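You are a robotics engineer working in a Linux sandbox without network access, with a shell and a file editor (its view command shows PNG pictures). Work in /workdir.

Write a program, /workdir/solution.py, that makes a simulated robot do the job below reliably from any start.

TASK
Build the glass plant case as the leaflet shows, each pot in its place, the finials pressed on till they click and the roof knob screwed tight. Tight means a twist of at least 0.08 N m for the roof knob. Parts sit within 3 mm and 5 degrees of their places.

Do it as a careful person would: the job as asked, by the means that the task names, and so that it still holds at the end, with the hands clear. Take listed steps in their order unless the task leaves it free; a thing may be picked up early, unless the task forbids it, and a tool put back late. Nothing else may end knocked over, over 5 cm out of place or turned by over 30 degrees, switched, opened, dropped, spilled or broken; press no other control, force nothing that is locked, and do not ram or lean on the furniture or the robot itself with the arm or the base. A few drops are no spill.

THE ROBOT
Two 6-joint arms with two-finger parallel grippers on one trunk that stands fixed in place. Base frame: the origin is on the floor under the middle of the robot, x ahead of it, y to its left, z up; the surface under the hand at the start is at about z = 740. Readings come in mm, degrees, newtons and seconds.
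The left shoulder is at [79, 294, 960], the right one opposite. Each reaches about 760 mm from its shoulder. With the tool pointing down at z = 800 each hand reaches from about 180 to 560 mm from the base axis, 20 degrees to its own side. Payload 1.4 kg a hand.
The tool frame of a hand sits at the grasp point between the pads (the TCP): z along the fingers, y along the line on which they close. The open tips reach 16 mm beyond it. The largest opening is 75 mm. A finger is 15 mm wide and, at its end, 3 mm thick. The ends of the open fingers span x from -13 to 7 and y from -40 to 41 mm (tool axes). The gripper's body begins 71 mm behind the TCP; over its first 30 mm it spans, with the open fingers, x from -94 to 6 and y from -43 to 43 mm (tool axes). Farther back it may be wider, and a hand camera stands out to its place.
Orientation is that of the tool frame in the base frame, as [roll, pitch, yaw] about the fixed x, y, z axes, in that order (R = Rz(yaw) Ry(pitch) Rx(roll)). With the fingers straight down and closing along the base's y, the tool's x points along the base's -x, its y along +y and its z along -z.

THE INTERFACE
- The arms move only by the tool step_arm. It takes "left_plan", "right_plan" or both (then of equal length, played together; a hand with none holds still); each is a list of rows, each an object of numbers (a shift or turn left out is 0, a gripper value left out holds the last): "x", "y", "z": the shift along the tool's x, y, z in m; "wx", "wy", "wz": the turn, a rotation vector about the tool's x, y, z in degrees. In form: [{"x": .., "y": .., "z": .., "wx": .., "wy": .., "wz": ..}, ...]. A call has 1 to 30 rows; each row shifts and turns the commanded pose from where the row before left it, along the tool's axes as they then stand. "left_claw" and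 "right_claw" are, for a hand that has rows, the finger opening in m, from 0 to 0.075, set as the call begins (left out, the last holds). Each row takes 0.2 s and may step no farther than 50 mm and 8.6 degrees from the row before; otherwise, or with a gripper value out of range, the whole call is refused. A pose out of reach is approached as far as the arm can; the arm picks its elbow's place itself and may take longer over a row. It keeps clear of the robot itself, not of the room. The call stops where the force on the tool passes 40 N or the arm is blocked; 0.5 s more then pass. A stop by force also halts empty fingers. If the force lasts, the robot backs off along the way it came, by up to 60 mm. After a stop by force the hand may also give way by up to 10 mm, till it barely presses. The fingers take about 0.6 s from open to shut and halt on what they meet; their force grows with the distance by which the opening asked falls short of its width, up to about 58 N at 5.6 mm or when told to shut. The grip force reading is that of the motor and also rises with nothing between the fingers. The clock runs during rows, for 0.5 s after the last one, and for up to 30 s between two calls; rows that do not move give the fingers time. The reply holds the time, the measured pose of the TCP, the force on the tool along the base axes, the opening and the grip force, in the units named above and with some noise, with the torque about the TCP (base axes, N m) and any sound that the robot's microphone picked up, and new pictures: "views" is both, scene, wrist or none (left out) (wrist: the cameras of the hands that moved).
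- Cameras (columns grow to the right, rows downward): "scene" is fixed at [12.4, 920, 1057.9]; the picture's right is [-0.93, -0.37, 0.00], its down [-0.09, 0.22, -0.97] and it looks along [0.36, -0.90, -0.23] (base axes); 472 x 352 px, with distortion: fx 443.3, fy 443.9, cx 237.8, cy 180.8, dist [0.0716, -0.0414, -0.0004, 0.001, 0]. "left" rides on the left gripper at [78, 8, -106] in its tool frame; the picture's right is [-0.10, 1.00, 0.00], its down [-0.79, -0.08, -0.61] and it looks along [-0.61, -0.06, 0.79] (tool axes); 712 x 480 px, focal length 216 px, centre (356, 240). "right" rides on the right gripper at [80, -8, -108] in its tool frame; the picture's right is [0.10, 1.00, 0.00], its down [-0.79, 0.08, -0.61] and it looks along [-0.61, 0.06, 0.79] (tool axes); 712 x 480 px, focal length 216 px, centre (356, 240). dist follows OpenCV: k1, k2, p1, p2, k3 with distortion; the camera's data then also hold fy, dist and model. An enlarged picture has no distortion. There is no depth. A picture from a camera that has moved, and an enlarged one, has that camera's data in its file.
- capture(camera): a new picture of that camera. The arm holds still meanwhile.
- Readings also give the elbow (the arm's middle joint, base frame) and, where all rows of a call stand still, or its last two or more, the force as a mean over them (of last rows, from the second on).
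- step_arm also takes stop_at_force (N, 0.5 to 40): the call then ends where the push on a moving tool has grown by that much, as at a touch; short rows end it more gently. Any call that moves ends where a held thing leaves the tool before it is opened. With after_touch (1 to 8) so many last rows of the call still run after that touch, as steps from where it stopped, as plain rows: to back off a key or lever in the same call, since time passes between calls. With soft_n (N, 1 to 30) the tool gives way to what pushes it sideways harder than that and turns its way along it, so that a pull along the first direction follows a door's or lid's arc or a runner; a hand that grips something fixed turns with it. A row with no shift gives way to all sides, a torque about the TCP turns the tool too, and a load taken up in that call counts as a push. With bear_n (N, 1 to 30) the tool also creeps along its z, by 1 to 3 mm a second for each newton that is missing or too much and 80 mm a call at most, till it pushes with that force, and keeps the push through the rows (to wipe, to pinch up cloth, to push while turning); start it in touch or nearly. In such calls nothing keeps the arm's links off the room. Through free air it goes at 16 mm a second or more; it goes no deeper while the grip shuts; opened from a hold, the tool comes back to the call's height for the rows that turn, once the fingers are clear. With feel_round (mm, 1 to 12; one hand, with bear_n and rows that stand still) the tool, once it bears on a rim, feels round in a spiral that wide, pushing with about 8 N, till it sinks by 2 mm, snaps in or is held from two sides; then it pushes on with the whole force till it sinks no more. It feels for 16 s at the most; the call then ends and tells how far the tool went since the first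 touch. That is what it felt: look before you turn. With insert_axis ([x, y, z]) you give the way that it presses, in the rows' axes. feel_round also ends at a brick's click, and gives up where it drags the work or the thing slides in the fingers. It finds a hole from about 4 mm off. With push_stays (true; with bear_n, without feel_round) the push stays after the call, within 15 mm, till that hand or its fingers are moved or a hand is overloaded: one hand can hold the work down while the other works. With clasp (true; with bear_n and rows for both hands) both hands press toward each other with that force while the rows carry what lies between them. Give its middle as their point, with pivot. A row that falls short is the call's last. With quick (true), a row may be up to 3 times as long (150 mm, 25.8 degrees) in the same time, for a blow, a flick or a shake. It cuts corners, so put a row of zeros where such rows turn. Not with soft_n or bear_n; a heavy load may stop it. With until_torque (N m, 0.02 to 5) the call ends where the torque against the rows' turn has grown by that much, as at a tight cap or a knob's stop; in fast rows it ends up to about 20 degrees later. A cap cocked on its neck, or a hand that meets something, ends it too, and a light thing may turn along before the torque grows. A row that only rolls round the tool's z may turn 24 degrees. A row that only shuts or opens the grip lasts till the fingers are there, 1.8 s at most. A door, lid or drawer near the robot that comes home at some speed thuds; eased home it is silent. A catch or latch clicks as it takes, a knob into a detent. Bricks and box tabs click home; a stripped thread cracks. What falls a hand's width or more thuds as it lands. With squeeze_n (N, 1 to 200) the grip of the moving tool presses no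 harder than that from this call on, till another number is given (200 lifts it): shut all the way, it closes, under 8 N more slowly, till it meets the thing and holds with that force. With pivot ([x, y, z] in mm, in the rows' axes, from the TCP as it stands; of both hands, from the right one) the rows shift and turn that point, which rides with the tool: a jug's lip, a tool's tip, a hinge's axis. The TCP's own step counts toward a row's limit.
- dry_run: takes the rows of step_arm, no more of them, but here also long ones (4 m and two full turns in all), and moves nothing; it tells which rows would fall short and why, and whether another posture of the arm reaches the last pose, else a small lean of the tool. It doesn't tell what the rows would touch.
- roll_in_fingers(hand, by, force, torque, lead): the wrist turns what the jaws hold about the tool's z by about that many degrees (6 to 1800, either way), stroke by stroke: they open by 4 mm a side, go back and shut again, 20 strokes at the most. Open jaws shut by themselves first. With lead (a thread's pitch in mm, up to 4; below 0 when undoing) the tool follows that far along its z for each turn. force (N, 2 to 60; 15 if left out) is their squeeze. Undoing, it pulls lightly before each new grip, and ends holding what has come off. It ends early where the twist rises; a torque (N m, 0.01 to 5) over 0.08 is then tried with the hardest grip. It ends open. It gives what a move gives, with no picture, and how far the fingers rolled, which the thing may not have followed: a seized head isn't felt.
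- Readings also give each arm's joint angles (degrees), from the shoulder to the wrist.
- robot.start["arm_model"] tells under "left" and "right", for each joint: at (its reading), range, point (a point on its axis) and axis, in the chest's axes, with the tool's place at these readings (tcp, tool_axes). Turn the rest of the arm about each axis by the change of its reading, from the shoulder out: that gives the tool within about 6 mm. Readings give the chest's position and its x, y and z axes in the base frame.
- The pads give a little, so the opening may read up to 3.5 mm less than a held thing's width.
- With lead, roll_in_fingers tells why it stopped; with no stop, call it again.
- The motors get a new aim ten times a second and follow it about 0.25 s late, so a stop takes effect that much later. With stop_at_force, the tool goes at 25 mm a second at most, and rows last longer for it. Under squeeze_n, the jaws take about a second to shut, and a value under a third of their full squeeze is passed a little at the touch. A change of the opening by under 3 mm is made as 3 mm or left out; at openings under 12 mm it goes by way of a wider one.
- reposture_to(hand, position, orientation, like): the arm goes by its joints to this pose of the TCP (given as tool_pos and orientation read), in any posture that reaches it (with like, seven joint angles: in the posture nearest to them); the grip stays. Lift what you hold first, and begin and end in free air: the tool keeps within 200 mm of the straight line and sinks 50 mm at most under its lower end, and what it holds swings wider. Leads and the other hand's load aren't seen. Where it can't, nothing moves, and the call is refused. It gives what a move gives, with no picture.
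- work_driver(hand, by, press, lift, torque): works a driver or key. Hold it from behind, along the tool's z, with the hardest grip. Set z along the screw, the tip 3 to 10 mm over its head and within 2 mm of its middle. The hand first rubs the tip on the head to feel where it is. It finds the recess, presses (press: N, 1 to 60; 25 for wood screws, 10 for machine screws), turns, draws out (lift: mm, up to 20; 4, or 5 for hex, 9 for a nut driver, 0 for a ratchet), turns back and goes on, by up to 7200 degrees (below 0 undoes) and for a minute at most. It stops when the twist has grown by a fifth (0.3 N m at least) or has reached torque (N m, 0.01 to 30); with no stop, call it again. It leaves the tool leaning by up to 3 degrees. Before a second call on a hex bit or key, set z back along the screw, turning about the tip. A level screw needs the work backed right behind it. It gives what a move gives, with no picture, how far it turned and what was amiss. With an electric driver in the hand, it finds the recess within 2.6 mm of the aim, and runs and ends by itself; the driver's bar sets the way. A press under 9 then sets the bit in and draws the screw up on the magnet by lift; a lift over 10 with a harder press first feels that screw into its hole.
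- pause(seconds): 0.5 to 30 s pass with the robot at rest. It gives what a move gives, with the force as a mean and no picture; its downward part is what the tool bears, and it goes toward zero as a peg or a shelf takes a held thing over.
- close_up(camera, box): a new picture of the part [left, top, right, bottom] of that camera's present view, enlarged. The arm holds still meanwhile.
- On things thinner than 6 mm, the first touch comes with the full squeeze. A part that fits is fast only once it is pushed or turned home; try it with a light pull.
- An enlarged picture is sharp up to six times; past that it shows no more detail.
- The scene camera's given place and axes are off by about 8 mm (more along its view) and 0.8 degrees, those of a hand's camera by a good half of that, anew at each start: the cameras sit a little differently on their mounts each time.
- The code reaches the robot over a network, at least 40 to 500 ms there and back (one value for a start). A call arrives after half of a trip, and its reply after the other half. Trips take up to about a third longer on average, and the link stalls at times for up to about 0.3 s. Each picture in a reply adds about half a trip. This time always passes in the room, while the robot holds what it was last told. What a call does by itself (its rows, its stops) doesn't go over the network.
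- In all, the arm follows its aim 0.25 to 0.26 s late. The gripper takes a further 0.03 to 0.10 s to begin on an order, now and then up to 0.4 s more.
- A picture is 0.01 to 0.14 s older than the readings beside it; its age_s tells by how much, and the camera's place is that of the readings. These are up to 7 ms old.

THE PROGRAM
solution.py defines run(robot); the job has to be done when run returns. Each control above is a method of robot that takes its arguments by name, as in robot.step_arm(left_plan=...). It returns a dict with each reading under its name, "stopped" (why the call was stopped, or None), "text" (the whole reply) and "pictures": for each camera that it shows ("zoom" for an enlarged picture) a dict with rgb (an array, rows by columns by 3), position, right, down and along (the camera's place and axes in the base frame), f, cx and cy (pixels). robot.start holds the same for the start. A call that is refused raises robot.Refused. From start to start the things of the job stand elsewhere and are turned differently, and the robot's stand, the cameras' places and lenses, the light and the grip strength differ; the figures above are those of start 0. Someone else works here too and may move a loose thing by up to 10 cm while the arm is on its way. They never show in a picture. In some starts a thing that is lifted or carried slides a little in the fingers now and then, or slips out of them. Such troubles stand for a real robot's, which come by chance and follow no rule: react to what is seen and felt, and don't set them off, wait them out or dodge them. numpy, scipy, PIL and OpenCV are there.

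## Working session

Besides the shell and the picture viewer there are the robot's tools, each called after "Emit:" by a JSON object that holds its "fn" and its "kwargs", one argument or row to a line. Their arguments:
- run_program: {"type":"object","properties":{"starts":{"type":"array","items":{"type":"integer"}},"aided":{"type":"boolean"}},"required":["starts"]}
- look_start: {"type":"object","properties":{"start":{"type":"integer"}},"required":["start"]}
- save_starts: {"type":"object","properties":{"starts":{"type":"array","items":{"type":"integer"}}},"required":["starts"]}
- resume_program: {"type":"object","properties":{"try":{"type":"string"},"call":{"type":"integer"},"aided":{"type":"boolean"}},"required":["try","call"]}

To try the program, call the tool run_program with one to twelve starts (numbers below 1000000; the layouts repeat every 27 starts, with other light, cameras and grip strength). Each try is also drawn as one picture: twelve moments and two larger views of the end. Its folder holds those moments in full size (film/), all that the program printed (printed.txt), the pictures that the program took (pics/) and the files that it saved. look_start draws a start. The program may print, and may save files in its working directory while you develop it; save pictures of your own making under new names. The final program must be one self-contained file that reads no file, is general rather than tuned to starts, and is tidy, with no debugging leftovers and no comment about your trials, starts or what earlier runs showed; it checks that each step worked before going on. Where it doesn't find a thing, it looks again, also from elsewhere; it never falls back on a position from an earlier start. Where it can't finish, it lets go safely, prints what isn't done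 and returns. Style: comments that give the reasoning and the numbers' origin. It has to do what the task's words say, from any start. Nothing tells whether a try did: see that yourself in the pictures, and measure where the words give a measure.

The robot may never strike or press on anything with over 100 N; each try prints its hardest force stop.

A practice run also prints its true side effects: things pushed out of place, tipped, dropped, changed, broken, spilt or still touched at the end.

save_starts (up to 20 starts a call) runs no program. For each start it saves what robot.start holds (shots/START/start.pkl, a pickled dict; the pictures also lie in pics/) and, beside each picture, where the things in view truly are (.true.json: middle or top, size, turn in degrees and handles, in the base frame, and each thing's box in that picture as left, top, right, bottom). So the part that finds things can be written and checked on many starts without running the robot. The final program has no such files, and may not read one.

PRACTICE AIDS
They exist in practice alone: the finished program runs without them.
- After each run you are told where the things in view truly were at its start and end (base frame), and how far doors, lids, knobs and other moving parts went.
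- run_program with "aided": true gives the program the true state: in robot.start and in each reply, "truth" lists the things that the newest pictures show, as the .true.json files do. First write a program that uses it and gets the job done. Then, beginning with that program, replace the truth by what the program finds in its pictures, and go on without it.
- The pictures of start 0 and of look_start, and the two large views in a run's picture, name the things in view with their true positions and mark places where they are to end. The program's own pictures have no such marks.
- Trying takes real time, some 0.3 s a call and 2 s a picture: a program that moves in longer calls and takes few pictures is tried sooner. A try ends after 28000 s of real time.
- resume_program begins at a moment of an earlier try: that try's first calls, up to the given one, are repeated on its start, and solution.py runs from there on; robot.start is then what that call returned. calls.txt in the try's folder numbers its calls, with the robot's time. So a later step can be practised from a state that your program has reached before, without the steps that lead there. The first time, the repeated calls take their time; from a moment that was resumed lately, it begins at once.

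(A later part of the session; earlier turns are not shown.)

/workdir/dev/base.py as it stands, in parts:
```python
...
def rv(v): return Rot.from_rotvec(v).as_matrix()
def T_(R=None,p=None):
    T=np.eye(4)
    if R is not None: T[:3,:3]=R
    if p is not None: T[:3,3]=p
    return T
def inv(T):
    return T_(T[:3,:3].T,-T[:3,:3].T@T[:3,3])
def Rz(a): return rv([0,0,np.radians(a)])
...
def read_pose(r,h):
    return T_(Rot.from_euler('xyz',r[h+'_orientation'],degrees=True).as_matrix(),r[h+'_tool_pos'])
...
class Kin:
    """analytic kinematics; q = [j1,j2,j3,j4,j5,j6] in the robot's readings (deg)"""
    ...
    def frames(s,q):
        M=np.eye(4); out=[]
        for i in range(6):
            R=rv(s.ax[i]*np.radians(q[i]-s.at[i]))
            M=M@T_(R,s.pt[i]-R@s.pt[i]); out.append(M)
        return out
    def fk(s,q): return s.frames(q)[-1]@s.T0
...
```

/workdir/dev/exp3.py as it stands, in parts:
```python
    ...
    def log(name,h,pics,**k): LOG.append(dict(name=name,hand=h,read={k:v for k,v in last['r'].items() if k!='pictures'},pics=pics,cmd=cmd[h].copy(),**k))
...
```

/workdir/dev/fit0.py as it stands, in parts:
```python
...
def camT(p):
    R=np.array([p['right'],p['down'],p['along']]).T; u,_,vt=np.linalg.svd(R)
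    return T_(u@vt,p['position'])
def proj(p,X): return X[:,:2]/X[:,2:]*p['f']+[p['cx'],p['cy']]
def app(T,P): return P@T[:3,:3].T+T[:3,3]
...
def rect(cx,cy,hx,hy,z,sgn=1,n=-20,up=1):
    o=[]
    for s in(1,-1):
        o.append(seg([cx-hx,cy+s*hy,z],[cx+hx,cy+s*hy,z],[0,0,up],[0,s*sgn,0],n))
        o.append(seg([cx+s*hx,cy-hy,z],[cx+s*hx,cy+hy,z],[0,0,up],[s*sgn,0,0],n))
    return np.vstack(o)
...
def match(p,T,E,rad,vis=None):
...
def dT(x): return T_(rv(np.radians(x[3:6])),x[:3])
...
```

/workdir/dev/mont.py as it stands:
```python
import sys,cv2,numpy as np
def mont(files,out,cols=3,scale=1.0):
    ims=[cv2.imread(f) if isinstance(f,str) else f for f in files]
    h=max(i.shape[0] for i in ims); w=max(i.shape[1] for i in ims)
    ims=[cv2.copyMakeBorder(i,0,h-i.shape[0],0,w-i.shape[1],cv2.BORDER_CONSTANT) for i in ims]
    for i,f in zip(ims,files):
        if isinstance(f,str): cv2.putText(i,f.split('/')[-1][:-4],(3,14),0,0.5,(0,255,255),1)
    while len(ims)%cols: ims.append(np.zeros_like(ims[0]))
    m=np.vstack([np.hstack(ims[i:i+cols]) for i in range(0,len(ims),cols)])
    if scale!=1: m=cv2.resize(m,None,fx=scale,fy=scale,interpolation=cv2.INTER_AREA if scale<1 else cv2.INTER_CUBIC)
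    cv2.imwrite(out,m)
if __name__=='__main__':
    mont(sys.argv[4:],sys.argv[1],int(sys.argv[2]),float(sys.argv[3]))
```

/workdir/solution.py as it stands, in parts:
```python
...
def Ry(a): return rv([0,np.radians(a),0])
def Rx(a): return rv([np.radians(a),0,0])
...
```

View /workdir/pics/m.png

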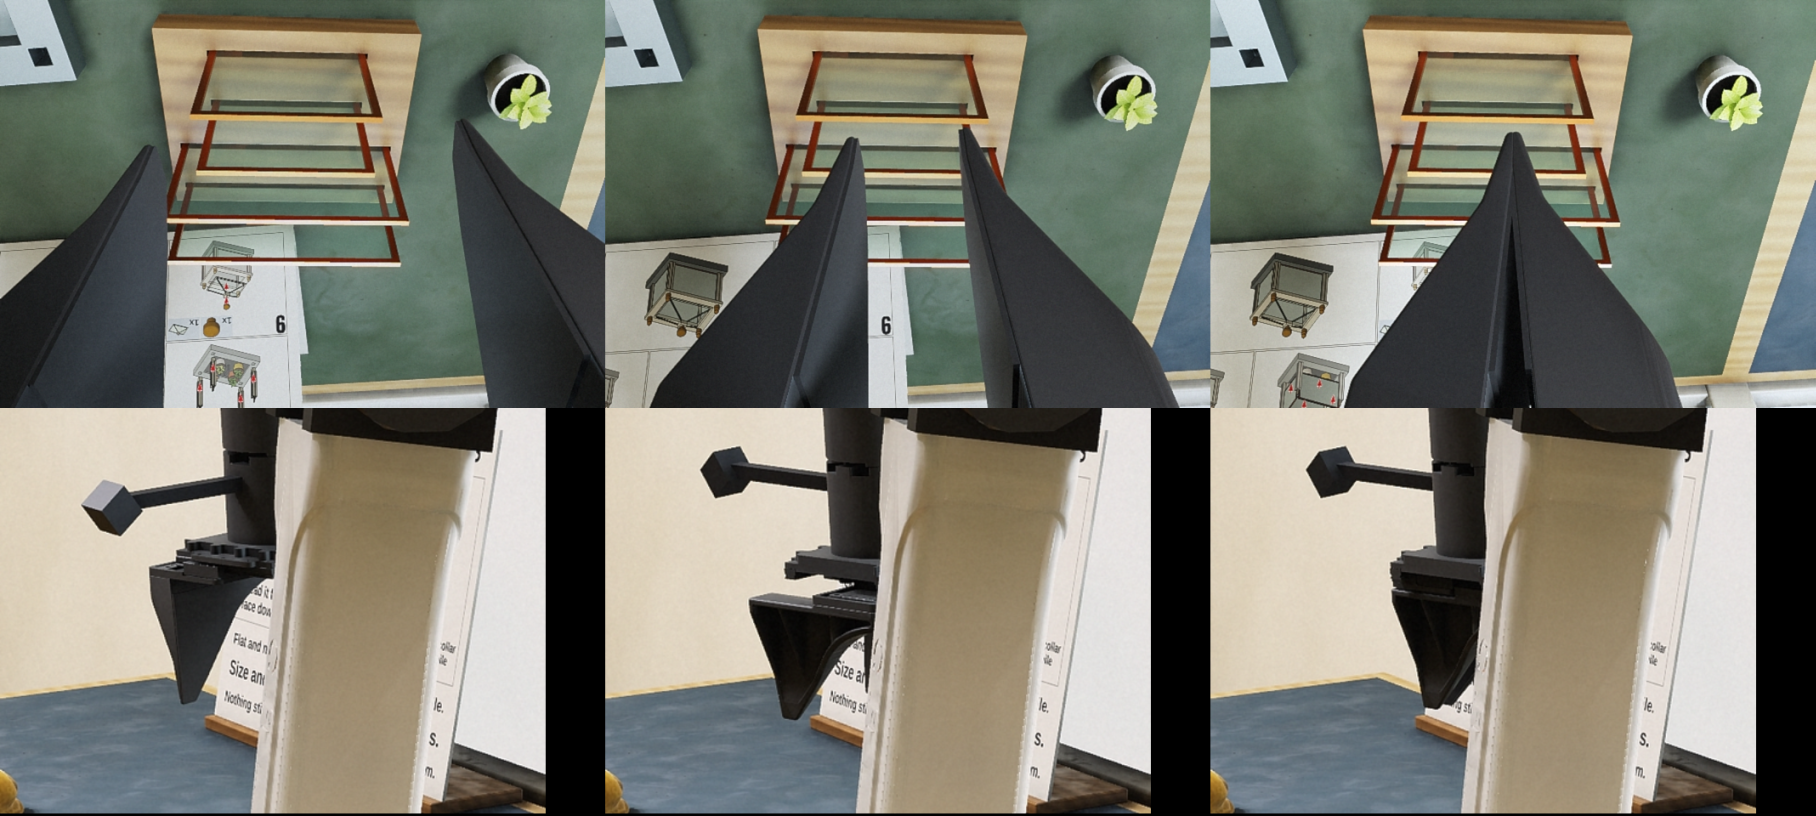

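```bash
cd /workdir; ls -l --time-style=full-iso runs/007_start3/pics runs/007_start30/pics | awk '{print $7,$9}' | sed -n '3p;4p;100p;170p;180p;190p;270p;340p'; python3 - <<EOF
import pickle,cv2,sys
sys.path.insert(0,'dev')
from mont import mont
L={e['name']:e for e in pickle.load(open('runs/007_start3/log.pkl','rb'))}
mont([cv2.resize(L[n]['pics'][-1]['rgb'][:,:,::-1].copy(),None,fx=1.5,fy=1.5) for n in ['sc0','sc1','sc2','sc3'] if n in L],'pics/m.png',2,1)
EOF
cat > dev/m_cal.py <<'EOF'
from fit0 import *
from mont import mont
def plinth(rx=71,ry=46,sx=80,sy=55,s=6.3,fl=5):
    E=[rect(0,0,98,73,24,n=-30),rect(0,0,rx,ry,24,-1,n=-30)]
    for a in(1,-1):
        for b in (1,-1): E.append(rect(a*sx,b*sy,s,s,24,-1,n=-5))
    return np.vstack(E)
def score(p,T,E):
    X=app(T,E[:,:3]); uv=proj(p,X); t=proj(p,app(T,E[:,:3]+0.1*E[:,3:6]))-uv
    n=np.c_[-t[:,1],t[:,0]]/(np.linalg.norm(t,axis=1)[:,None]+1e-9)
    i,m,n=match(p,T,E,4); return (np.abs(((uv[i]-m)*n).sum(1))<0.8).sum()
def refine(p,T,E,rads):
    for rad in rads:
        i,uv,n=match(p,T,E,rad)
        for it in range(3):
            X=app(T,E[i,:3]); r=((proj(p,X)-uv)*n).sum(1)
            g=np.c_[n/X[:,2:],-(n*X[:,:2]).sum(1)/X[:,2]**2]*p['f']@T[:3,:3]
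            J=np.c_[g,np.radians(np.cross(E[i,:3],g))]; w=1/(1+(r/max(rad/5,.4))**2)
            T=T@dT(-np.linalg.solve(J.T@(J*w[:,None])+0.05*np.eye(6),J.T@(w*r)))
    return T
if __name__=='__main__':
  rng=np.random.default_rng(0); out={}
  for run in ('007_start3','007_start30'):
    L=pickle.load(open(f'/workdir/runs/{run}/log.pkl','rb')); W=T_(Rz(-90),[337,0,740]); E=plinth(); corr={'left':np.eye(3),'right':np.eye(3)}
    for e in L:
        if e.get('k')!=0: continue
        p=e['pics'][0]; C0=camT(p); h=e['hand']; tcp=np.array(e['read'][h+'_tool_pos']); best=(-1,)
        for k in range(60):
            R=rv(np.radians(rng.normal(0,2.5 if k>20 else 1,3)))@corr[h]
            C=T_(R,tcp-R@tcp+rng.normal(0,3,3))@C0
            T=refine(p,inv(C)@W,E,(20,12,6,3)); s=score(p,T,E)
            if s>best[0]: best=(s,T)
            if k>10 and best[0]>230: break
        T=refine(p,best[1],E,(3,2,2)); C=W@inv(T); 
        if best[0]>180: corr[h]=C[:3,:3]@C0[:3,:3].T
        tt=(C@inv(C0)@np.r_[tcp,1])[:3]
        print(e['name'],best[0],'tcp dp',tt-tcp,'w',np.degrees(Rot.from_matrix(C[:3,:3]@C0[:3,:3].T).as_rotvec()),e['read'][h+'_joint angles'])
        out.setdefault(run,[]).append(dict(name=e['name'],h=h,T=T,s=best[0],C0=C0,read=e['read']))
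  pickle.dump(out,open('/workdir/dev/cal.pkl','wb'))
EOF
cd dev; export OMP_NUM_THREADS=1; time python3 m_cal.py | awk 'NR%3==0'
```

```text
00:00:00.000000000 000_left.json
00:00:00.000000000 000_left.png
00:00:00.000000000 116_zoom.png
00:00:00.000000000 199_zoom.png
00:00:00.000000000 000_left.json
00:00:00.000000000 009_zoom.json
00:00:00.000000000 109_zoom.json
00:00:00.000000000 190_zoom.json
l3 239 tcp dp [-0.21 -5.38  0.99] w [ 1.75 -0.92  1.18] [30.7, 47.8, 0.0, 52.6, 70.4, 64.7, -51.0]
l7 204 tcp dp [-0.5  -1.26  0.96] w [ 0.93 -2.    1.43] [37.3, 31.6, 0.0, 69.8, 66.7, 91.6, 41.6]
l12 268 tcp dp [ 2.4  -2.69  2.87] w [ 0.09 -1.71  1.48] [49.2, 25.9, 0.0, 81.4, 60.6, 109.2, 19.0]
l16 279 tcp dp [ 3.05  2.64 -2.04] w [ 1.29 -1.77  0.81] [25.0, 24.2, 0.0, 81.3, 84.8, 84.5, 55.8]
l21 295 tcp dp [ 3.16 -0.22  2.91] w [ 0.42 -1.09  1.82] [43.9, -2.1, 0.0, 119.5, 34.7, 88.3, 25.4]
l25 224 tcp dp [-1.24 -4.87  1.62] w [ 1.04 -1.25  1.67] [47.5, 30.7, 0.0, 74.9, 59.5, 75.9, -73.4]
l30 304 tcp dp [ 5.38  2.12 -1.61] w [ 1.19 -1.8   1.15] [27.9, 39.5, 0.0, 74.8, 75.8, 89.2, 39.1]
r1 120 tcp dp [14.45 12.31  3.7 ] w [-5.8   1.76 -2.51] [64.5, 26.6, 0.0, 86.0, 70.1, 85.6, -35.2]
r6 131 tcp dp [ -0.54 -28.41  -2.97] w [ 3.48  6.46 -2.18] [26.4, 24.3, 0.0, 90.7, 59.3, 81.1, 72.4]
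r10 208 tcp dp [-4.69 -7.2  -3.3 ] w [-2.33  4.55 -2.53] [24.8, 28.5, 0.0, 82.3, 63.7, 84.3, 111.1]
r15 305 tcp dp [ -3.33 -11.05   0.78] w [-2.54  5.07 -2.48] [25.2, 9.1, 0.0, 109.4, 60.5, 75.9, 67.0]
r19 146 tcp dp [  3.39   4.03 -15.31] w [-4.11  4.42 -2.39] [46.4, 5.4, 0.0, 122.7, 13.1, 86.3, -6.8]
r24 175 tcp dp [  2.02 -19.52   2.37] w [-3.66  3.67 -2.29] [66.0, 0.0, 0.0, 119.8, 50.6, 123.7, 91.2]
r28 155 tcp dp [  0.81   5.47 -12.62] w [-2.35  4.39 -2.18] [44.7, -4.5, 0.0, 130.3, 18.5, 110.9, 17.2]
l0 181 tcp dp [-3.57 -8.57 -3.01] w [ 1.08 -0.92  1.59] [52.5, 18.1, 0.0, 106.9, 33.6, 75.8, -41.1]
l4 271 tcp dp [-5.46 -7.09 -3.68] w [ 1.08 -1.21  1.48] [45.2, 22.4, 0.0, 78.5, 67.3, 81.7, -64.1]
l9 248 tcp dp [ 3.58 -6.04 -1.97] w [ 0.27 -0.77  1.47] [34.4, 19.8, 0.0, 87.7, 54.2, 91.8, 0.5]
l13 245 tcp dp [ 2.96 -6.14  0.52] w [-1.11 -1.7   1.  ] [73.2, 9.8, 0.0, 99.8, 48.9, 127.0, 58.5]
l18 275 tcp dp [ 5.14 -0.65 -3.61] w [-0.21 -1.64  1.39] [47.7, 37.5, 0.0, 71.8, 58.8, 100.4, 78.6]
l22 264 tcp dp [ 0.63 -8.54 -5.26] w [-0.14 -1.53  1.53] [66.4, 30.3, 0.0, 69.2, 64.7, 98.5, 28.0]
l27 301 tcp dp [ 4.51 -0.92 -8.7 ] w [ 1.02 -1.19  1.61] [35.5, 55.3, 0.0, 49.0, 69.5, 71.7, 64.3]
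l31 264 tcp dp [ 0.75 -9.16 -4.26] w [ 0.32 -1.42  1.56] [57.1, 25.3, 0.0, 79.7, 61.0, 96.7, 9.2]
r3 164 tcp dp [ 12.91   3.1  -20.07] w [-4.23  2.02 -2.85] [60.0, -16.8, 0.0, 154.5, -4.6, 110.5, 7.4]
r7 156 tcp dp [  9.03  -6.1  -12.05] w [-3.61  4.16 -2.44] [34.5, 27.8, 0.0, 95.8, 42.5, 84.2, 108.0]
r12 237 tcp dp [-2.22 -9.4  -7.7 ] w [-2.72  5.42 -2.39] [30.7, 6.9, 0.0, 103.8, 48.7, 67.2, -38.5]
r16 299 tcp dp [  8.94 -10.38  -2.83] w [-3.59  3.77 -2.49] [32.3, 49.9, 0.0, 55.4, 81.4, 80.5, 39.7]
r21 239 tcp dp [  0.36 -12.07  -9.37] w [-2.83  4.66 -2.42] [39.4, 12.2, 0.0, 104.3, 43.0, 85.3, -26.7]
r25 221 tcp dp [ 18.64 -18.2   -9.31] w [-3.97  1.12 -2.01] [76.3, 18.4, 0.0, 95.1, 46.1, 123.8, 45.6]
r30 278 tcp dp [ 6.69 -5.53 -1.97] w [-2.87  4.25 -2.24] [24.9, 29.2, 0.0, 79.4, 72.7, 85.0, 32.5]
real	0m18.070s
user	0m17.637s
sys	0m0.380s
```

View /workdir/pics/m.png

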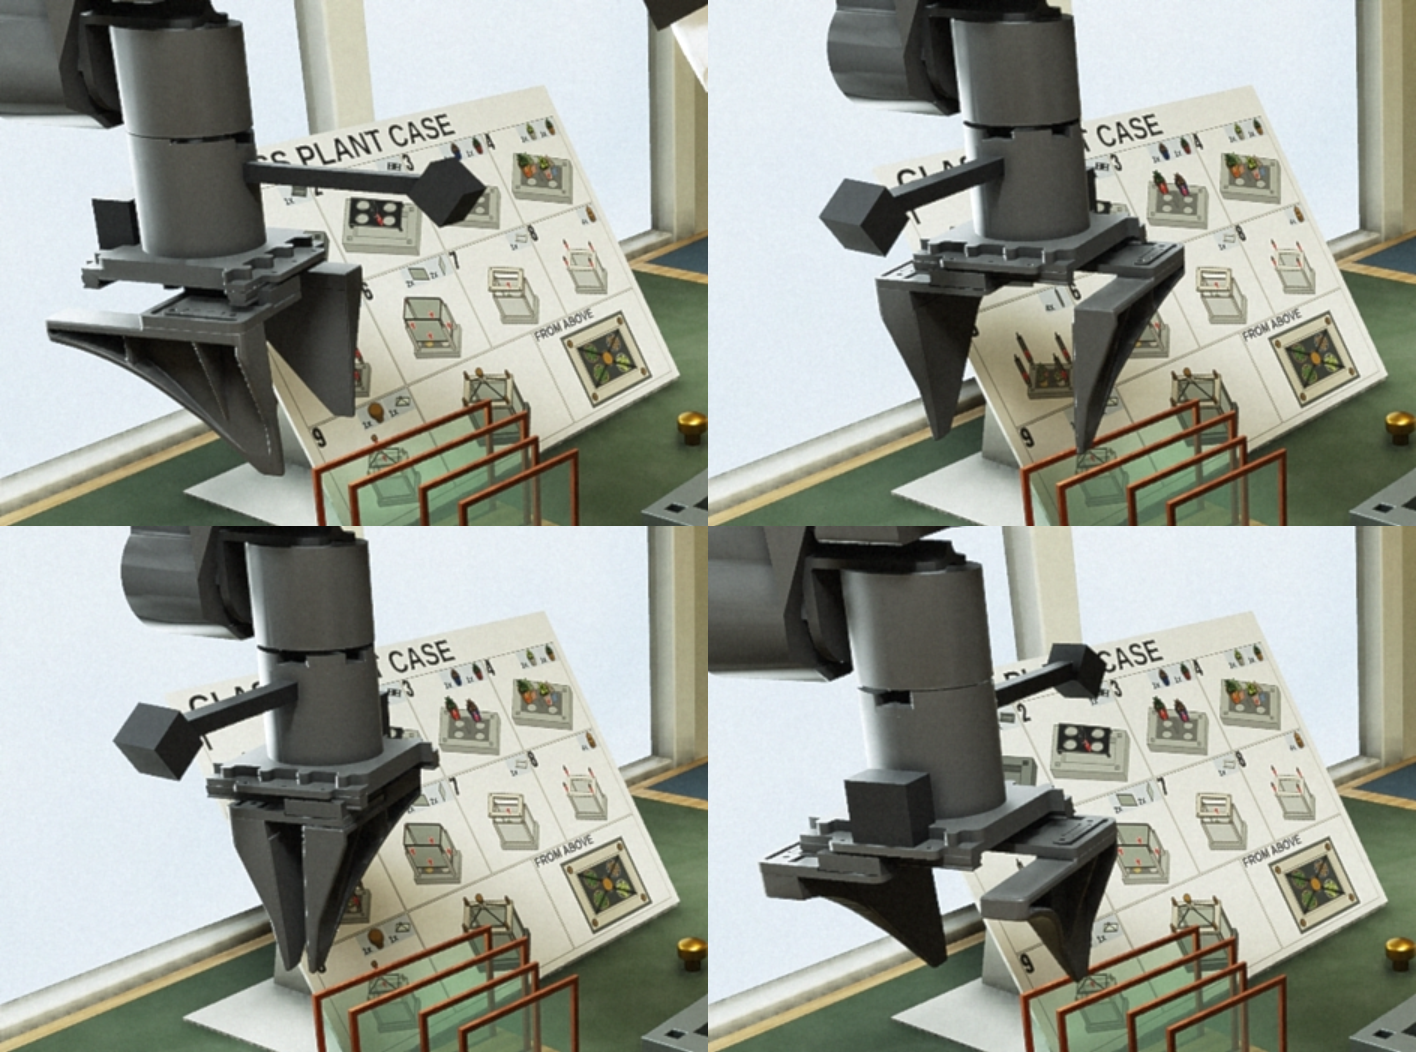

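```bash
cd /workdir/dev; cat > m_cal2.py <<'EOF'
from fit0 import *
D=pickle.load(open('cal.pkl','rb'))
st=pickle.load(open('/workdir/shots/3/start.pkl','rb'))
def grav(k,q):
    F=k.frames(q); 
    ax=[F[i][:3,:3]@k.ax[i] for i in range(6)]; pt=[F[i][:3,:3]@k.pt[i]+F[i][:3,3] for i in range(6)]
    T=F[-1]@k.T0
    ms=[(1,1.4,(pt[1]+pt[2])/2),(2,1.0,(pt[2]+pt[3])/2),(3,0.45,pt[3]),(4,0.4,T[:3,3]+T[:3,:3]@[-44,0,-160]),(5,0.7,T[:3,3]+T[:3,:3]@[-40,0,-90])]
    return np.array([sum(m*np.dot(np.cross(c-pt[j],[0,0,-9.81]),ax[j])/1000 for l,m,c in ms if l>=j) for j in range(6)])
for run,V in D.items():
  for h in('left','right'):
    k=Kin(st['arm_model'][h],np.array([0,0,960.])); U=[v for v in V if v['h']==h and v['s']>170]
    for v in U:
        v['tool']=read_pose(v['read'],h); q=np.array(v['read'][h+'_joint angles'])[[0,1,3,4,5,6]]; v['q']=q; v['g']=grav(k,q)
    for mode in (0,1,2):
        def res(x,pr=True):
            r=[]; W=T_(Rz(-90),[337,0,740])@dT(np.array([x[18],x[19],0,0,0,x[20]]))
            for v in U:
                dq=x[:6]+(x[6:12]*v['g'] if mode>0 else 0)
                C=k.fk(v['q']+dq)@inv(k.fk(v['q']))@v['C0']@dT(x[12:18])
                if mode==2: C=dT(x[21:27])@C
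                E=inv(v['T'])@inv(C)@W@T_(None,[0,0,0]); r.append(np.r_[E[:3,3],4*np.degrees(Rot.from_matrix(E[:3,:3]).as_rotvec())])
            r=np.array(r)
            return np.r_[r.ravel(),x[:6]*0.05,x[6:12]*0.1,x[12:15]*0.1,x[15:18]*.5,x[18:21]*[1,1,1],x[21:24]*0.05,x[24:]*0.2] if pr else r
        s=least_squares(res,np.zeros(27),loss='soft_l1'); r=res(s.x,False)
        print(run,h,mode,len(U),'off',s.x[:6],'comp',s.x[6:12],'mount',s.x[12:18],'base',s.x[21:] if mode==2 else '');print('    rms',np.sqrt((r**2).mean(0))/[1,1,1,4,4,4],'med',np.median(abs(r),0)/[1,1,1,4,4,4])
print(U[0]['g'])
EOF
export OMP_NUM_THREADS=1; time python3 m_cal2.py
```

```text
007_start3 left 0 22 off [ 0.96  0.18  0.51 -1.29  1.86  1.29] comp [ 0.  0.  0. -0.  0.  0.] mount [ 2.02  5.55 -0.85  0.09  0.13 -0.17] base 
    rms [0.77 1.29 0.81 0.27 0.2  0.13] med [0.49 0.91 0.54 0.12 0.13 0.1 ]
007_start3 left 1 22 off [ 0.98 -0.88 -1.51 -1.05  1.86  1.4 ] comp [0.   0.07 0.39 0.52 0.64 2.77] mount [ 2.07  3.79  1.21  0.1   0.11 -0.08] base 
    rms [0.78 0.8  0.71 0.22 0.17 0.12] med [0.58 0.61 0.47 0.06 0.14 0.09]
007_start3 left 2 22 off [-1.18  0.53 -1.3  -0.43  1.39  1.54] comp [0.   0.04 0.16 0.45 0.96 0.33] mount [ 2.19  4.24  1.42  0.14  0.15 -0.15] base [ 4.86 -1.34 -3.11 -0.16 -1.05 -1.62]
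    rms [0.57 0.62 0.27 0.17 0.1  0.11] med [0.49 0.54 0.22 0.1  0.06 0.08]
007_start3 right 0 11 off [-1.57  1.07 -0.04  4.12  0.4   1.86] comp [ 0. -0.  0.  0. -0. -0.] mount [-3.86  0.1  -6.95  0.37 -0.08  0.32] base 
    rms [7.48 2.25 1.66 0.64 0.28 0.23] med [1.14 1.3  0.61 0.18 0.16 0.15]
007_start3 right 1 11 off [-1.84  2.88 -3.    5.32  0.4   1.94] comp [ 0.   -0.12  0.15  1.03  0.51  3.19] mount [-4.36 -2.71 -3.23  0.39 -0.14  0.34] base 
    rms [7.35 2.11 1.75 0.54 0.26 0.23] med [0.92 1.45 0.56 0.11 0.14 0.14]
007_start3 right 2 11 off [-2.86  0.71  0.05  5.32  0.48  1.86] comp [-0.   -0.01 -0.12  1.05  1.2   2.46] mount [-5.02  0.34 -6.28  0.45 -0.05  0.39] base [ 7.46  0.84 -6.04  0.16 -0.25  2.37]
    rms [7.5  1.92 2.01 0.57 0.27 0.22] med [0.66 0.59 0.65 0.07 0.14 0.12]
007_start30 left 0 22 off [ 0.97  0.12  0.54 -1.27  1.86  1.54] comp [-0.  0. -0.  0. -0.  0.] mount [ 0.11  3.41  4.47  0.09 -0.35 -0.22] base 
    rms [0.74 1.31 0.74 0.22 0.22 0.13] med [0.52 0.74 0.61 0.17 0.17 0.07]
007_start30 left 1 22 off [ 0.98 -0.85 -1.4  -0.98  1.85  1.49] comp [0.   0.06 0.35 0.66 0.76 1.29] mount [-0.27  1.47  6.77  0.09 -0.24 -0.27] base 
    rms [0.7  0.74 0.69 0.16 0.19 0.12] med [0.51 0.5  0.4  0.1  0.11 0.07]
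007_start30 left 2 22 off [-1.03  0.56 -1.09 -0.28  1.37  1.7 ] comp [-0.    0.04  0.08  0.6   0.91 -0.96] mount [ 0.08  2.04  6.81  0.13 -0.26 -0.28] base [ 4.49 -0.15 -3.84 -0.07 -1.   -1.4 ]
    rms [0.46 0.6  0.22 0.11 0.11 0.1 ] med [0.4  0.43 0.15 0.09 0.07 0.07]
007_start30 right 0 15 off [-1.44  0.38  0.95  3.97  0.37  2.42] comp [-0.  0. -0. -0.  0. -0.] mount [ 3.06  3.36  3.78 -0.1   0.27 -0.03] base 
    rms [1.2  0.87 0.5  0.39 0.18 0.11] med [0.75 0.53 0.37 0.37 0.14 0.08]
007_start30 right 1 15 off [-1.67  0.61 -0.09  4.87  0.31  2.58] comp [-0.   -0.02 -0.06  0.96  0.95  1.77] mount [ 2.69 -0.38  7.19 -0.2   0.27 -0.15] base 
    rms [1.33 0.88 0.47 0.25 0.17 0.1 ] med [0.76 0.6  0.33 0.24 0.1  0.07]
007_start30 right 2 15 off [-3.23 -0.3   1.72  4.71  0.17  2.62] comp [ 0.    0.05 -0.23  0.92  1.33  2.43] mount [ 2.34  1.55  6.   -0.14  0.32 -0.11] base [10.95 -4.95 -2.91 -0.04 -0.42  2.9 ]
    rms [0.96 0.69 0.31 0.27 0.15 0.11] med [0.85 0.5  0.14 0.2  0.11 0.05]
[ 0.    8.96  5.32  0.29  0.22 -0.  ]
real	0m16.606s
user	0m16.528s
sys	0m0.064s
```

```bash
mkdir -p /workdir/dev/src; cd /workdir/dev
cat > src/10_geom.py <<'EOF'


# ---------------------------------------------------------------------------------------------
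# Geometry. Lengths are in mm and angles in degrees. A pose is a 4 x 4 matrix, or a stack of them.
# ---------------------------------------------------------------------------------------------

X_AXIS, Y_AXIS, Z_AXIS = np.eye(3)


def shift(x=0.0, y=0.0, z=0.0):
    x, y, z = np.broadcast_arrays(x, y, z)
    T = np.tile(np.eye(4), x.shape + (1, 1))
    T[..., :3, 3] = np.stack([x, y, z], -1)
    return T


def turn(axis, degrees):
    """Rotation about a unit axis through the origin."""
    a = np.radians(np.asarray(degrees, float))[..., None, None]
    K = np.zeros((4, 4))
    K[:3, :3] = np.cross(np.eye(3), axis)
    return np.eye(4) + np.sin(a) * K + (1 - np.cos(a)) * (K @ K)


def flat_pose(x, y, z, yaw):
    return shift(x, y, z) @ turn(Z_AXIS, yaw)


def inverse(T):
    out = np.zeros_like(T)
    out[..., :3, :3] = np.swapaxes(T[..., :3, :3], -1, -2)
    out[..., :3, 3] = -(out[..., :3, :3] @ T[..., :3, 3:])[..., 0]
    out[..., 3, 3] = 1
    return out


def apply(T, points):
    return np.asarray(points, float) @ np.swapaxes(T[..., :3, :3], -1, -2) + T[..., None, :3, 3]


def place_of(T, point):
    return T[..., :3, :3] @ np.asarray(point, float) + T[..., :3, 3]


def from_vector(v):
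    """The pose for a shift v[:3] and a rotation vector v[3:]."""
    v = np.asarray(v, float)
    T = shift(v[..., 0], v[..., 1], v[..., 2])
    T[..., :3, :3] = Rotation.from_rotvec(np.radians(v[..., 3:])).as_matrix()
    return T


def to_vector(T):
    turned = np.degrees(Rotation.from_matrix(T[..., :3, :3]).as_rotvec())
    return np.concatenate([T[..., :3, 3], turned], -1)


def between(A, B, part):
    """The poses that lie the given parts of the straight way from A to B."""
    return A @ from_vector(np.multiply.outer(part, to_vector(inverse(A) @ B)))


def gap(A, B):
    """Distance and angle between two poses."""
    v = to_vector(inverse(A) @ B)
    return norm(v[..., :3], axis=-1), norm(v[..., 3:], axis=-1)


def raised(T, height):
    return shift(z=height) @ T


def yaw_of(T):
    return np.degrees(np.arctan2(T[..., 1, 0], T[..., 0, 0]))


def lean_of(T):
    return np.degrees(np.arccos(np.clip(T[..., 2, 2], -1, 1)))


def unit(v):
    v = np.asarray(v, float)
    return v / (norm(v, axis=-1, keepdims=True) + 1e-12)


def wrapped(degrees):
    return (degrees + 180) % 360 - 180


# A convex solid is a list of planes (nx, ny, nz, d) with n . p + d < 0 inside. All solids have
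# the same number of planes, padded by repeats, so that many can be tested at once.
PLANES = 10


def solid(planes):
    return np.resize(np.asarray(planes, float), (PLANES, 4))


def box(x0, x1, y0, y1, z0, z1):
    (x0, x1), (y0, y1), (z0, z1) = sorted((x0, x1)), sorted((y0, y1)), sorted((z0, z1))
    return solid([[-1, 0, 0, x0], [1, 0, 0, -x1], [0, -1, 0, y0], [0, 1, 0, -y1],
                  [0, 0, -1, z0], [0, 0, 1, -z1]])


def block(half_x, half_y, z0, z1, x=0.0, y=0.0):
    return box(x - half_x, x + half_x, y - half_y, y + half_y, z0, z1)


def walls(outer_x, outer_y, inner_x, inner_y, z0, z1):
    """The four sides of a rectangular ring."""
    return ([box(-outer_x, outer_x, s * inner_y, s * outer_y, z0, z1) for s in (1, -1)]
            + [box(s * inner_x, s * outer_x, -outer_y, outer_y, z0, z1) for s in (1, -1)])


def cone(r0, z0, r1, z1):
    """An eight-sided stand-in for a truncated cone about z, with its corners on the circles."""
    a = np.radians(np.arange(8) * 45.0)
    r0, r1 = r0 * np.cos(np.pi / 8), r1 * np.cos(np.pi / 8)
    slope = (r1 - r0) / (z1 - z0)
    sides = np.c_[np.cos(a), np.sin(a), np.full(8, -slope), np.full(8, slope * z0 - r0)]
    return solid(np.vstack([sides / np.hypot(1, slope), [0, 0, -1, z0], [0, 0, 1, -z1]]))


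def bar(a, b, half):
    """A square bar from point a to point b."""
    along = unit(np.subtract(b, a))
    side = unit(np.cross(along, Z_AXIS if abs(along[2]) < 0.9 else X_AXIS))
    T = shift(*a)
    T[:3, :3] = np.c_[side, np.cross(along, side), along]
    return block(half, half, 0, norm(np.subtract(b, a))) @ inverse(T)


def depth_outside(solids, points):
    """How far each point lies outside the nearest solid (a little less near corners)."""
    if len(solids) == 0:
        return np.full(points.shape[:-1], 1e3)
    flat = np.c_[points.reshape(-1, 3), np.ones(points.size // 3)].astype(np.float32)
    planes = np.swapaxes(solids, 0, 1).astype(np.float32)
    worst = planes[0] @ flat.T
    for plane in planes[1:]:
        np.maximum(worst, plane @ flat.T, out=worst)
    return worst.min(0).reshape(points.shape[:-1])


def hidden(solids, eye, points, grow):
    """Which points the solids, each grown by `grow`, hide from the eye."""
    if len(solids) == 0 or len(points) == 0:
        return np.zeros(len(points), bool)
    at_eye = (solids[..., :3] @ eye + solids[..., 3] - grow)[..., None]
    rate = solids[..., :3] @ (points - eye).T
    crossing = -at_eye / np.where(np.abs(rate) < 1e-9, 1e-9, rate)
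    enters = np.where(rate <= -1e-9, crossing, 0).max(1)
    leaves = np.where(rate > -1e-9, crossing, 1).min(1)
    return (enters < np.minimum(leaves, 1)).any(0)


# An edge is kept as sample points, each a row (x, y, z, and the edge's direction there).

def line(a, b, step=4.0):
    a, b = np.asarray(a, float), np.asarray(b, float)
    length = norm(b - a)
    count = max(2, int(round(length / step)))
    margin = min(0.15, 1.0 / length)  # corners are left out: their gradient has no one direction
    part = margin + (1 - 2 * margin) * (np.arange(count) + 0.5) / count
    return np.c_[a + part[:, None] * (b - a), np.tile(unit(b - a), (count, 1))]


def outline(corners, step=4.0):
    return np.vstack([line(a, b, step) for a, b in zip(corners, np.roll(corners, -1, 0))])


CORNERS = ((1, 1), (-1, 1), (-1, -1), (1, -1))


def rectangle(half_x, half_y, z, step=4.0, x=0.0, y=0.0):
    return outline([(x + a * half_x, y + b * half_y, z) for a, b in CORNERS], step)


def uprights(half_x, half_y, z0, z1, step=4.0):
    return np.vstack([line((a * half_x, b * half_y, z0), (a * half_x, b * half_y, z1), step)
                      for a, b in CORNERS])


def circle(radius, z, count=24, x=0.0, y=0.0):
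    a = np.arange(count) * 2 * np.pi / count
    c, s = np.cos(a), np.sin(a)
    return np.c_[x + radius * c, y + radius * s, np.full(count, z), -s, c, 0 * c]


def flank(profile, step=1.5):
    """Samples (r, z, dr, dz) along the profile [(r, z), ...] of a turned surface."""
    rows = np.vstack([line((*a, 0), (*b, 0), step) for a, b in zip(profile, profile[1:])])
    return rows[:, [0, 1, 3, 4]]


def contour(flanks, eye):
    """Edge samples where the line of sight grazes a surface turned about z."""
    r, z, dr, dz = flanks.T
    cosine = (r + dr / dz * (eye[2] - z)) / max(np.hypot(eye[0], eye[1]), 1e-6)
    rows = []
    for side in (1, -1):
        a = np.arctan2(eye[1], eye[0]) + side * np.arccos(np.clip(cosine, -1, 1))
        c, s = np.cos(a), np.sin(a)
        rows.append(np.c_[r * c, r * s, z, dr * c, dr * s, dz][np.abs(cosine) < 0.97])
    return np.vstack(rows)


def moved_edges(T, edges):
    return np.c_[apply(T, edges[:, :3]), edges[:, 3:] @ T[:3, :3].T]
EOF
cat > src/20_kin.py <<'EOF'


# ---------------------------------------------------------------------------------------------
# The arm's kinematics, and the difference between where it is read and where it is
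# ---------------------------------------------------------------------------------------------

class Kinematics:
    """Joints 2 to 4 are parallel and the axes of 5 and 6 meet, so the inverse has a closed form."""

    HOME = np.array([0.0, 0.0, 0.0, 0.0, 90.0, 0.0])  # stretched straight up, facing ahead

    def __init__(self, model, chest):
        real = [i for i, axis in enumerate(model["axis"]) if norm(axis) > 0.5]
        self.limits = np.array(model["range"])[real]
        self.zero = np.array(model["at"])[real]
        self.axes = unit(np.array(model["axis"])[real])
        self.points = np.array(model["point"])[real] + chest
        self.tool = shift(*np.add(model["tcp"], chest))
        self.tool[:3, :3] = Rotation.from_matrix(np.array(model["tool_axes"]).T).as_matrix()
        # Restate the model at HOME, where every axis lies along an axis of the base.
        links = self.links(self.HOME)
        self.axes = np.round([link[:3, :3] @ axis for link, axis in zip(links, self.axes)])
        self.points = np.array([place_of(link, p) for link, p in zip(links, self.points)])
        self.tool = links[-1] @ self.tool
        self.tool[:3, :3] = np.round(self.tool[:3, :3])
        self.zero = self.HOME
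        self.base = self.points[0, :2]
        self.points[:, 1] = self.base[1]
        self.points[4:] = (self.points[5, 0], self.base[1], self.points[4, 2])

    def links(self, q):
        """How each link has moved from the model's posture."""
        q = np.asarray(q, float)
        out, T = [], np.eye(4)
        for i, (axis, point) in enumerate(zip(self.axes, self.points)):
            step = turn(axis, q[..., i] - self.zero[i])
            step[..., :3, 3] = point - step[..., :3, :3] @ point
            T = T @ step
            out.append(T)
        return out

    def forward(self, q):
        return self.links(q)[-1] @ self.tool

    def joints_for(self, T):
        """Joint angles for tool poses, elbow up. Out of reach, the elbow's angle falls below
        its straight value, which `slack` then reports."""
        shoulder, elbow, fourth, wrist = self.points[1:5]
        moved = T @ inverse(self.tool)
        centre = place_of(moved, wrist)
        out_x, out_y = centre[..., 0] - self.base[0], centre[..., 1] - self.base[1]
        heading = np.degrees(np.arctan2(out_y, out_x))
        R = turn(Z_AXIS, -heading) @ moved  # = Ry(pitch) Rx(side) Rz(roll)
        pitch = np.arctan2(R[..., 0, 2], R[..., 2, 2]) % (2 * np.pi)
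        side = -np.degrees(np.arcsin(np.clip(R[..., 1, 2], -1, 1)))
        roll = np.degrees(np.arctan2(R[..., 1, 0], R[..., 1, 1]))
        hand_x, _, hand_z = wrist - fourth
        far = (np.hypot(out_x, out_y) + self.base[0] - shoulder[0]
               - hand_x * np.cos(pitch) - hand_z * np.sin(pitch))
        high = centre[..., 2] - shoulder[2] + hand_x * np.sin(pitch) - hand_z * np.cos(pitch)
        upper, lower = elbow - shoulder, fourth - elbow
        a, b = norm(upper), norm(lower)
        cosine = (far ** 2 + high ** 2 - a * a - b * b) / (2 * a * b)
        bend = np.arccos(np.clip(cosine, -1, 1))
        q2 = np.arctan2(far, high) - np.arctan2(b * np.sin(bend), a + b * np.cos(bend))
        q3 = bend - np.arctan2(lower[0], lower[2]) - np.maximum(cosine - 1, 0)
        return np.stack([heading * self.axes[0, 2], np.degrees(q2), np.degrees(q3),
                         np.degrees(pitch - q2 - q3), self.HOME[4] + side * self.axes[4, 0],
                         roll * self.axes[5, 2]], -1)

    def slack(self, q):
        """Degrees left to the nearest limit. The elbow is straight at 14, where the arm can no
        longer move outwards, so its limit is taken at 24."""
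        low = np.maximum(self.limits[:, 0], [-180, -180, 24, -180, -180, -180])
        return np.minimum(q - low, self.limits[:, 1] - q).min(-1)

    def gravity(self, q, load):
        """Rough torques (N m) on the joints from the arm's weight and a load (kg) at the TCP.
        Only their pattern matters: the give per N m is fitted."""
        links = self.links(q)
        p, tool = self.points, self.tool
        masses = [(1, 1.4, (p[1] + p[2]) / 2), (2, 1.0, (p[2] + p[3]) / 2), (3, 0.45, p[3]),
                  (4, 0.4, p[4]), (5, 0.7, place_of(tool, (-40, 0, -90))), (5, load, tool[:3, 3])]
        torques = np.zeros(np.shape(q))
        for j in range(1, 6):
            axis, pivot = links[j][..., :3, :3] @ self.axes[j], place_of(links[j], p[j])
            for link, mass, centre in masses:
                if link >= j:
                    lever = place_of(links[link], centre) - pivot
                    turning = lever[..., 0] * axis[..., 1] - lever[..., 1] * axis[..., 0]
                    torques[..., j] += np.multiply(mass, 9.81e-3) * turning
        return torques


class ArmModel:
    """True joint angle = reading + offset + give x gravity torque + play on gravity's side.
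    The arm's foot and the hand camera's mount are each a little off as well."""

    OFFSET, GIVE, PLAY, FOOT, MOUNT = (slice(i, i + 6) for i in range(0, 30, 6))
    # What is expected before anything is seen: the brief's "2 to 6 degrees" shared among the
    # joints, and its 5 mm and half a degree for the camera.
    SPREAD = np.array([3, 3, 3, 3, 3, 3] + [0.01, 0.06, 0.1, 0.5, 0.6, 0.6]
                      + [0.01, 0.01, 0.01, 0.15, 0.15, 0.01] + [4, 4, 4, 0.5, 0.5, 0.5]
                      + [4, 4, 4, 0.4, 0.4, 0.4])

    def __init__(self, kinematics, mount):
        self.kin = kinematics
        self.given_mount = mount
        self.errors = np.zeros(len(self.SPREAD))

    def mount(self):
        return self.given_mount @ from_vector(self.errors[self.MOUNT])

    def foot(self):
        centre = shift(*self.kin.points[1])
        return centre @ from_vector(self.errors[self.FOOT]) @ inverse(centre)

    def joint_errors(self, q, load):
        torque, e = self.kin.gravity(q, load), self.errors
        return e[self.OFFSET] + e[self.GIVE] * torque + e[self.PLAY] * np.tanh(torque / 0.1)

    def true_pose(self, q, load=0.0):
        return self.foot() @ self.kin.forward(q + self.joint_errors(q, load))

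    def joints_for(self, T, load=0.0):
        """The joint readings at which the tool truly has the pose T."""
        true = self.kin.joints_for(inverse(self.foot()) @ T)
        return true - self.joint_errors(true - self.errors[self.OFFSET], load)
EOF
cat > src/00_head.py <<'EOF'
"""Builds the glass plant case as its leaflet shows."""

import itertools

import cv2
import numpy as np
from numpy.linalg import norm
from scipy.optimize import least_squares
from scipy.spatial.transform import Rotation
EOF
cat > lib.py <<'EOF'
import os,glob
os.environ.setdefault('OMP_NUM_THREADS','1'); os.environ.setdefault('OPENBLAS_NUM_THREADS','1')
import pickle,sys,time
sys.path.insert(0,'/workdir/dev')
for f in sorted(glob.glob('/workdir/dev/src/[0-8]*.py')): exec(compile(open(f).read(),f,'exec'))
from mont import mont
np.set_printoptions(precision=2,suppress=True,linewidth=200)
EOF
cat > t_kin.py <<'EOF'
from lib import *
for s in (3,9):
  st=pickle.load(open(f'/workdir/shots/{s}/start.pkl','rb'))
  for h in('left','right'):
    k=Kinematics(st['arm_model'][h],np.array([0,0,960.])); print(k.axes.tolist(),k.points.round(1).tolist(),k.tool[:3].round(1).tolist())
    p=st['pictures'][h]; T=shift(*st[h+'_tool_pos']); T[:3,:3]=Rotation.from_euler('xyz',st[h+'_orientation'],degrees=True).as_matrix()
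    C=shift(*p['position']); C[:3,:3]=np.array([p['right'],p['down'],p['along']]).T; print('mount',(inverse(T)@C)[:3].round(3).tolist())
L=pickle.load(open('/workdir/runs/007_start3/log.pkl','rb'))
st=pickle.load(open(f'/workdir/shots/3/start.pkl','rb'))
for e in L[::9]:
    h=e['hand']; k=Kinematics(st['arm_model'][h],np.array([0,0,960.])); r=e['read']
    T=shift(*r[h+'_tool_pos']); T[:3,:3]=Rotation.from_euler('xyz',r[h+'_orientation'],degrees=True).as_matrix()
    q=k.joints_for(T); print(q-np.array(r[h+'_joint angles'])[[0,1,3,4,5,6]],gap(k.forward(q),T))
EOF
python3 t_kin.py
```

```text
[[0.0, 0.0, -1.0], [0.0, 1.0, 0.0], [0.0, 1.0, -0.0], [0.0, 1.0, -0.0], [-1.0, 0.0, -0.0], [0.0, 0.0, -1.0]] [[60.0, 300.0, 919.1], [80.0, 300.0, 960.0], [80.1, 300.0, 1224.0], [20.1, 300.0, 1468.9], [20.0, 300.0, 1543.0], [20.0, 300.0, 1543.0]] [[1.0, 0.0, -0.0, 64.0], [-0.0, 1.0, -0.0, 300.0], [0.0, 0.0, 1.0, 1709.3]]
mount [[-0.097, -0.787, -0.609, 79.537], [0.995, -0.078, -0.059, 7.749], [-0.001, -0.612, 0.791, -108.065]]
[[0.0, 0.0, 1.0], [0.0, 1.0, -0.0], [0.0, 1.0, -0.0], [0.0, 1.0, -0.0], [1.0, -0.0, -0.0], [0.0, -0.0, 1.0]] [[60.0, -300.0, 919.1], [80.0, -300.0, 960.0], [80.0, -300.0, 1224.0], [20.0, -300.0, 1469.1], [20.0, -300.0, 1543.1], [20.0, -300.0, 1543.1]] [[1.0, -0.0, 0.0, 64.0], [0.0, 1.0, -0.0, -300.0], [-0.0, 0.0, 1.0, 1709.5]]
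mount [[0.097, -0.787, -0.609, 78.449], [0.995, 0.076, 0.06, -6.809], [-0.001, -0.612, 0.791, -107.962]]
[[0.0, 0.0, -1.0], [0.0, 1.0, -0.0], [0.0, 1.0, -0.0], [0.0, 1.0, -0.0], [-1.0, 0.0, -0.0], [0.0, -0.0, -1.0]] [[60.0, 300.0, 919.1], [80.0, 300.0, 960.0], [80.0, 300.0, 1224.0], [19.9, 300.0, 1469.0], [19.9, 300.0, 1543.0], [19.9, 300.0, 1543.0]] [[1.0, 0.0, -0.0, 64.0], [-0.0, 1.0, 0.0, 300.0], [0.0, -0.0, 1.0, 1709.3]]
mount [[-0.098, -0.786, -0.61, 79.987], [0.995, -0.078, -0.059, 8.184], [-0.001, -0.613, 0.79, -108.133]]
[[0.0, 0.0, 1.0], [-0.0, 1.0, 0.0], [-0.0, 1.0, -0.0], [-0.0, 1.0, -0.0], [1.0, 0.0, -0.0], [0.0, -0.0, 1.0]] [[60.0, -300.0, 919.1], [80.0, -300.0, 960.0], [80.0, -300.0, 1224.0], [20.0, -300.0, 1469.0], [20.0, -300.0, 1543.0], [20.0, -300.0, 1543.0]] [[1.0, -0.0, 0.0, 64.0], [0.0, 1.0, -0.0, -300.0], [-0.0, 0.0, 1.0, 1709.3]]
mount [[0.096, -0.787, -0.61, 81.364], [0.995, 0.076, 0.06, -8.023], [-0.001, -0.613, 0.79, -107.692]]
[ 0.   -0.04 -0.03 -0.03  0.07  0.07] (np.float64(0.04483919630791729), np.float64(4.472535016685301e-15))
[ 0.01 -0.05 -0.    0.06  0.03 -0.01] (np.float64(0.04483919630748414), np.float64(7.999476689185837e-15))
[ 0.01  0.01  0.    0.03 -0.   -0.01] (np.float64(0.044839196307874245), np.float64(1.3543472304078322e-14))
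[-0.01 -0.07  0.16 -0.08 -0.03 -0.01] (np.float64(0.044839196307509106), np.float64(1.5320442401126967e-14))
[-0.   -0.08  0.06 -0.01 -0.01  0.  ] (np.float64(0.03844445494625386), np.float64(8.934752350218821e-15))
[ 0.03 -0.04 -0.06 -0.03 -0.04 -0.02] (np.float64(0.03844445494630264), np.float64(1.2154165889079002e-14))
[-0.06 -0.04  0.08 -0.06 -0.01  0.02] (np.float64(0.03844445494626997), np.float64(8.667592513085146e-15))
[-0.01  0.03 -0.04  0.13  0.04  0.08] (np.float64(0.03844445494621126), np.float64(1.041379262823664e-14))
[-0.04 -0.01  0.06 -0.06 -0.   -0.04] (np.float64(0.04483919630806839), np.float64(3.340696815994738e-15))
```

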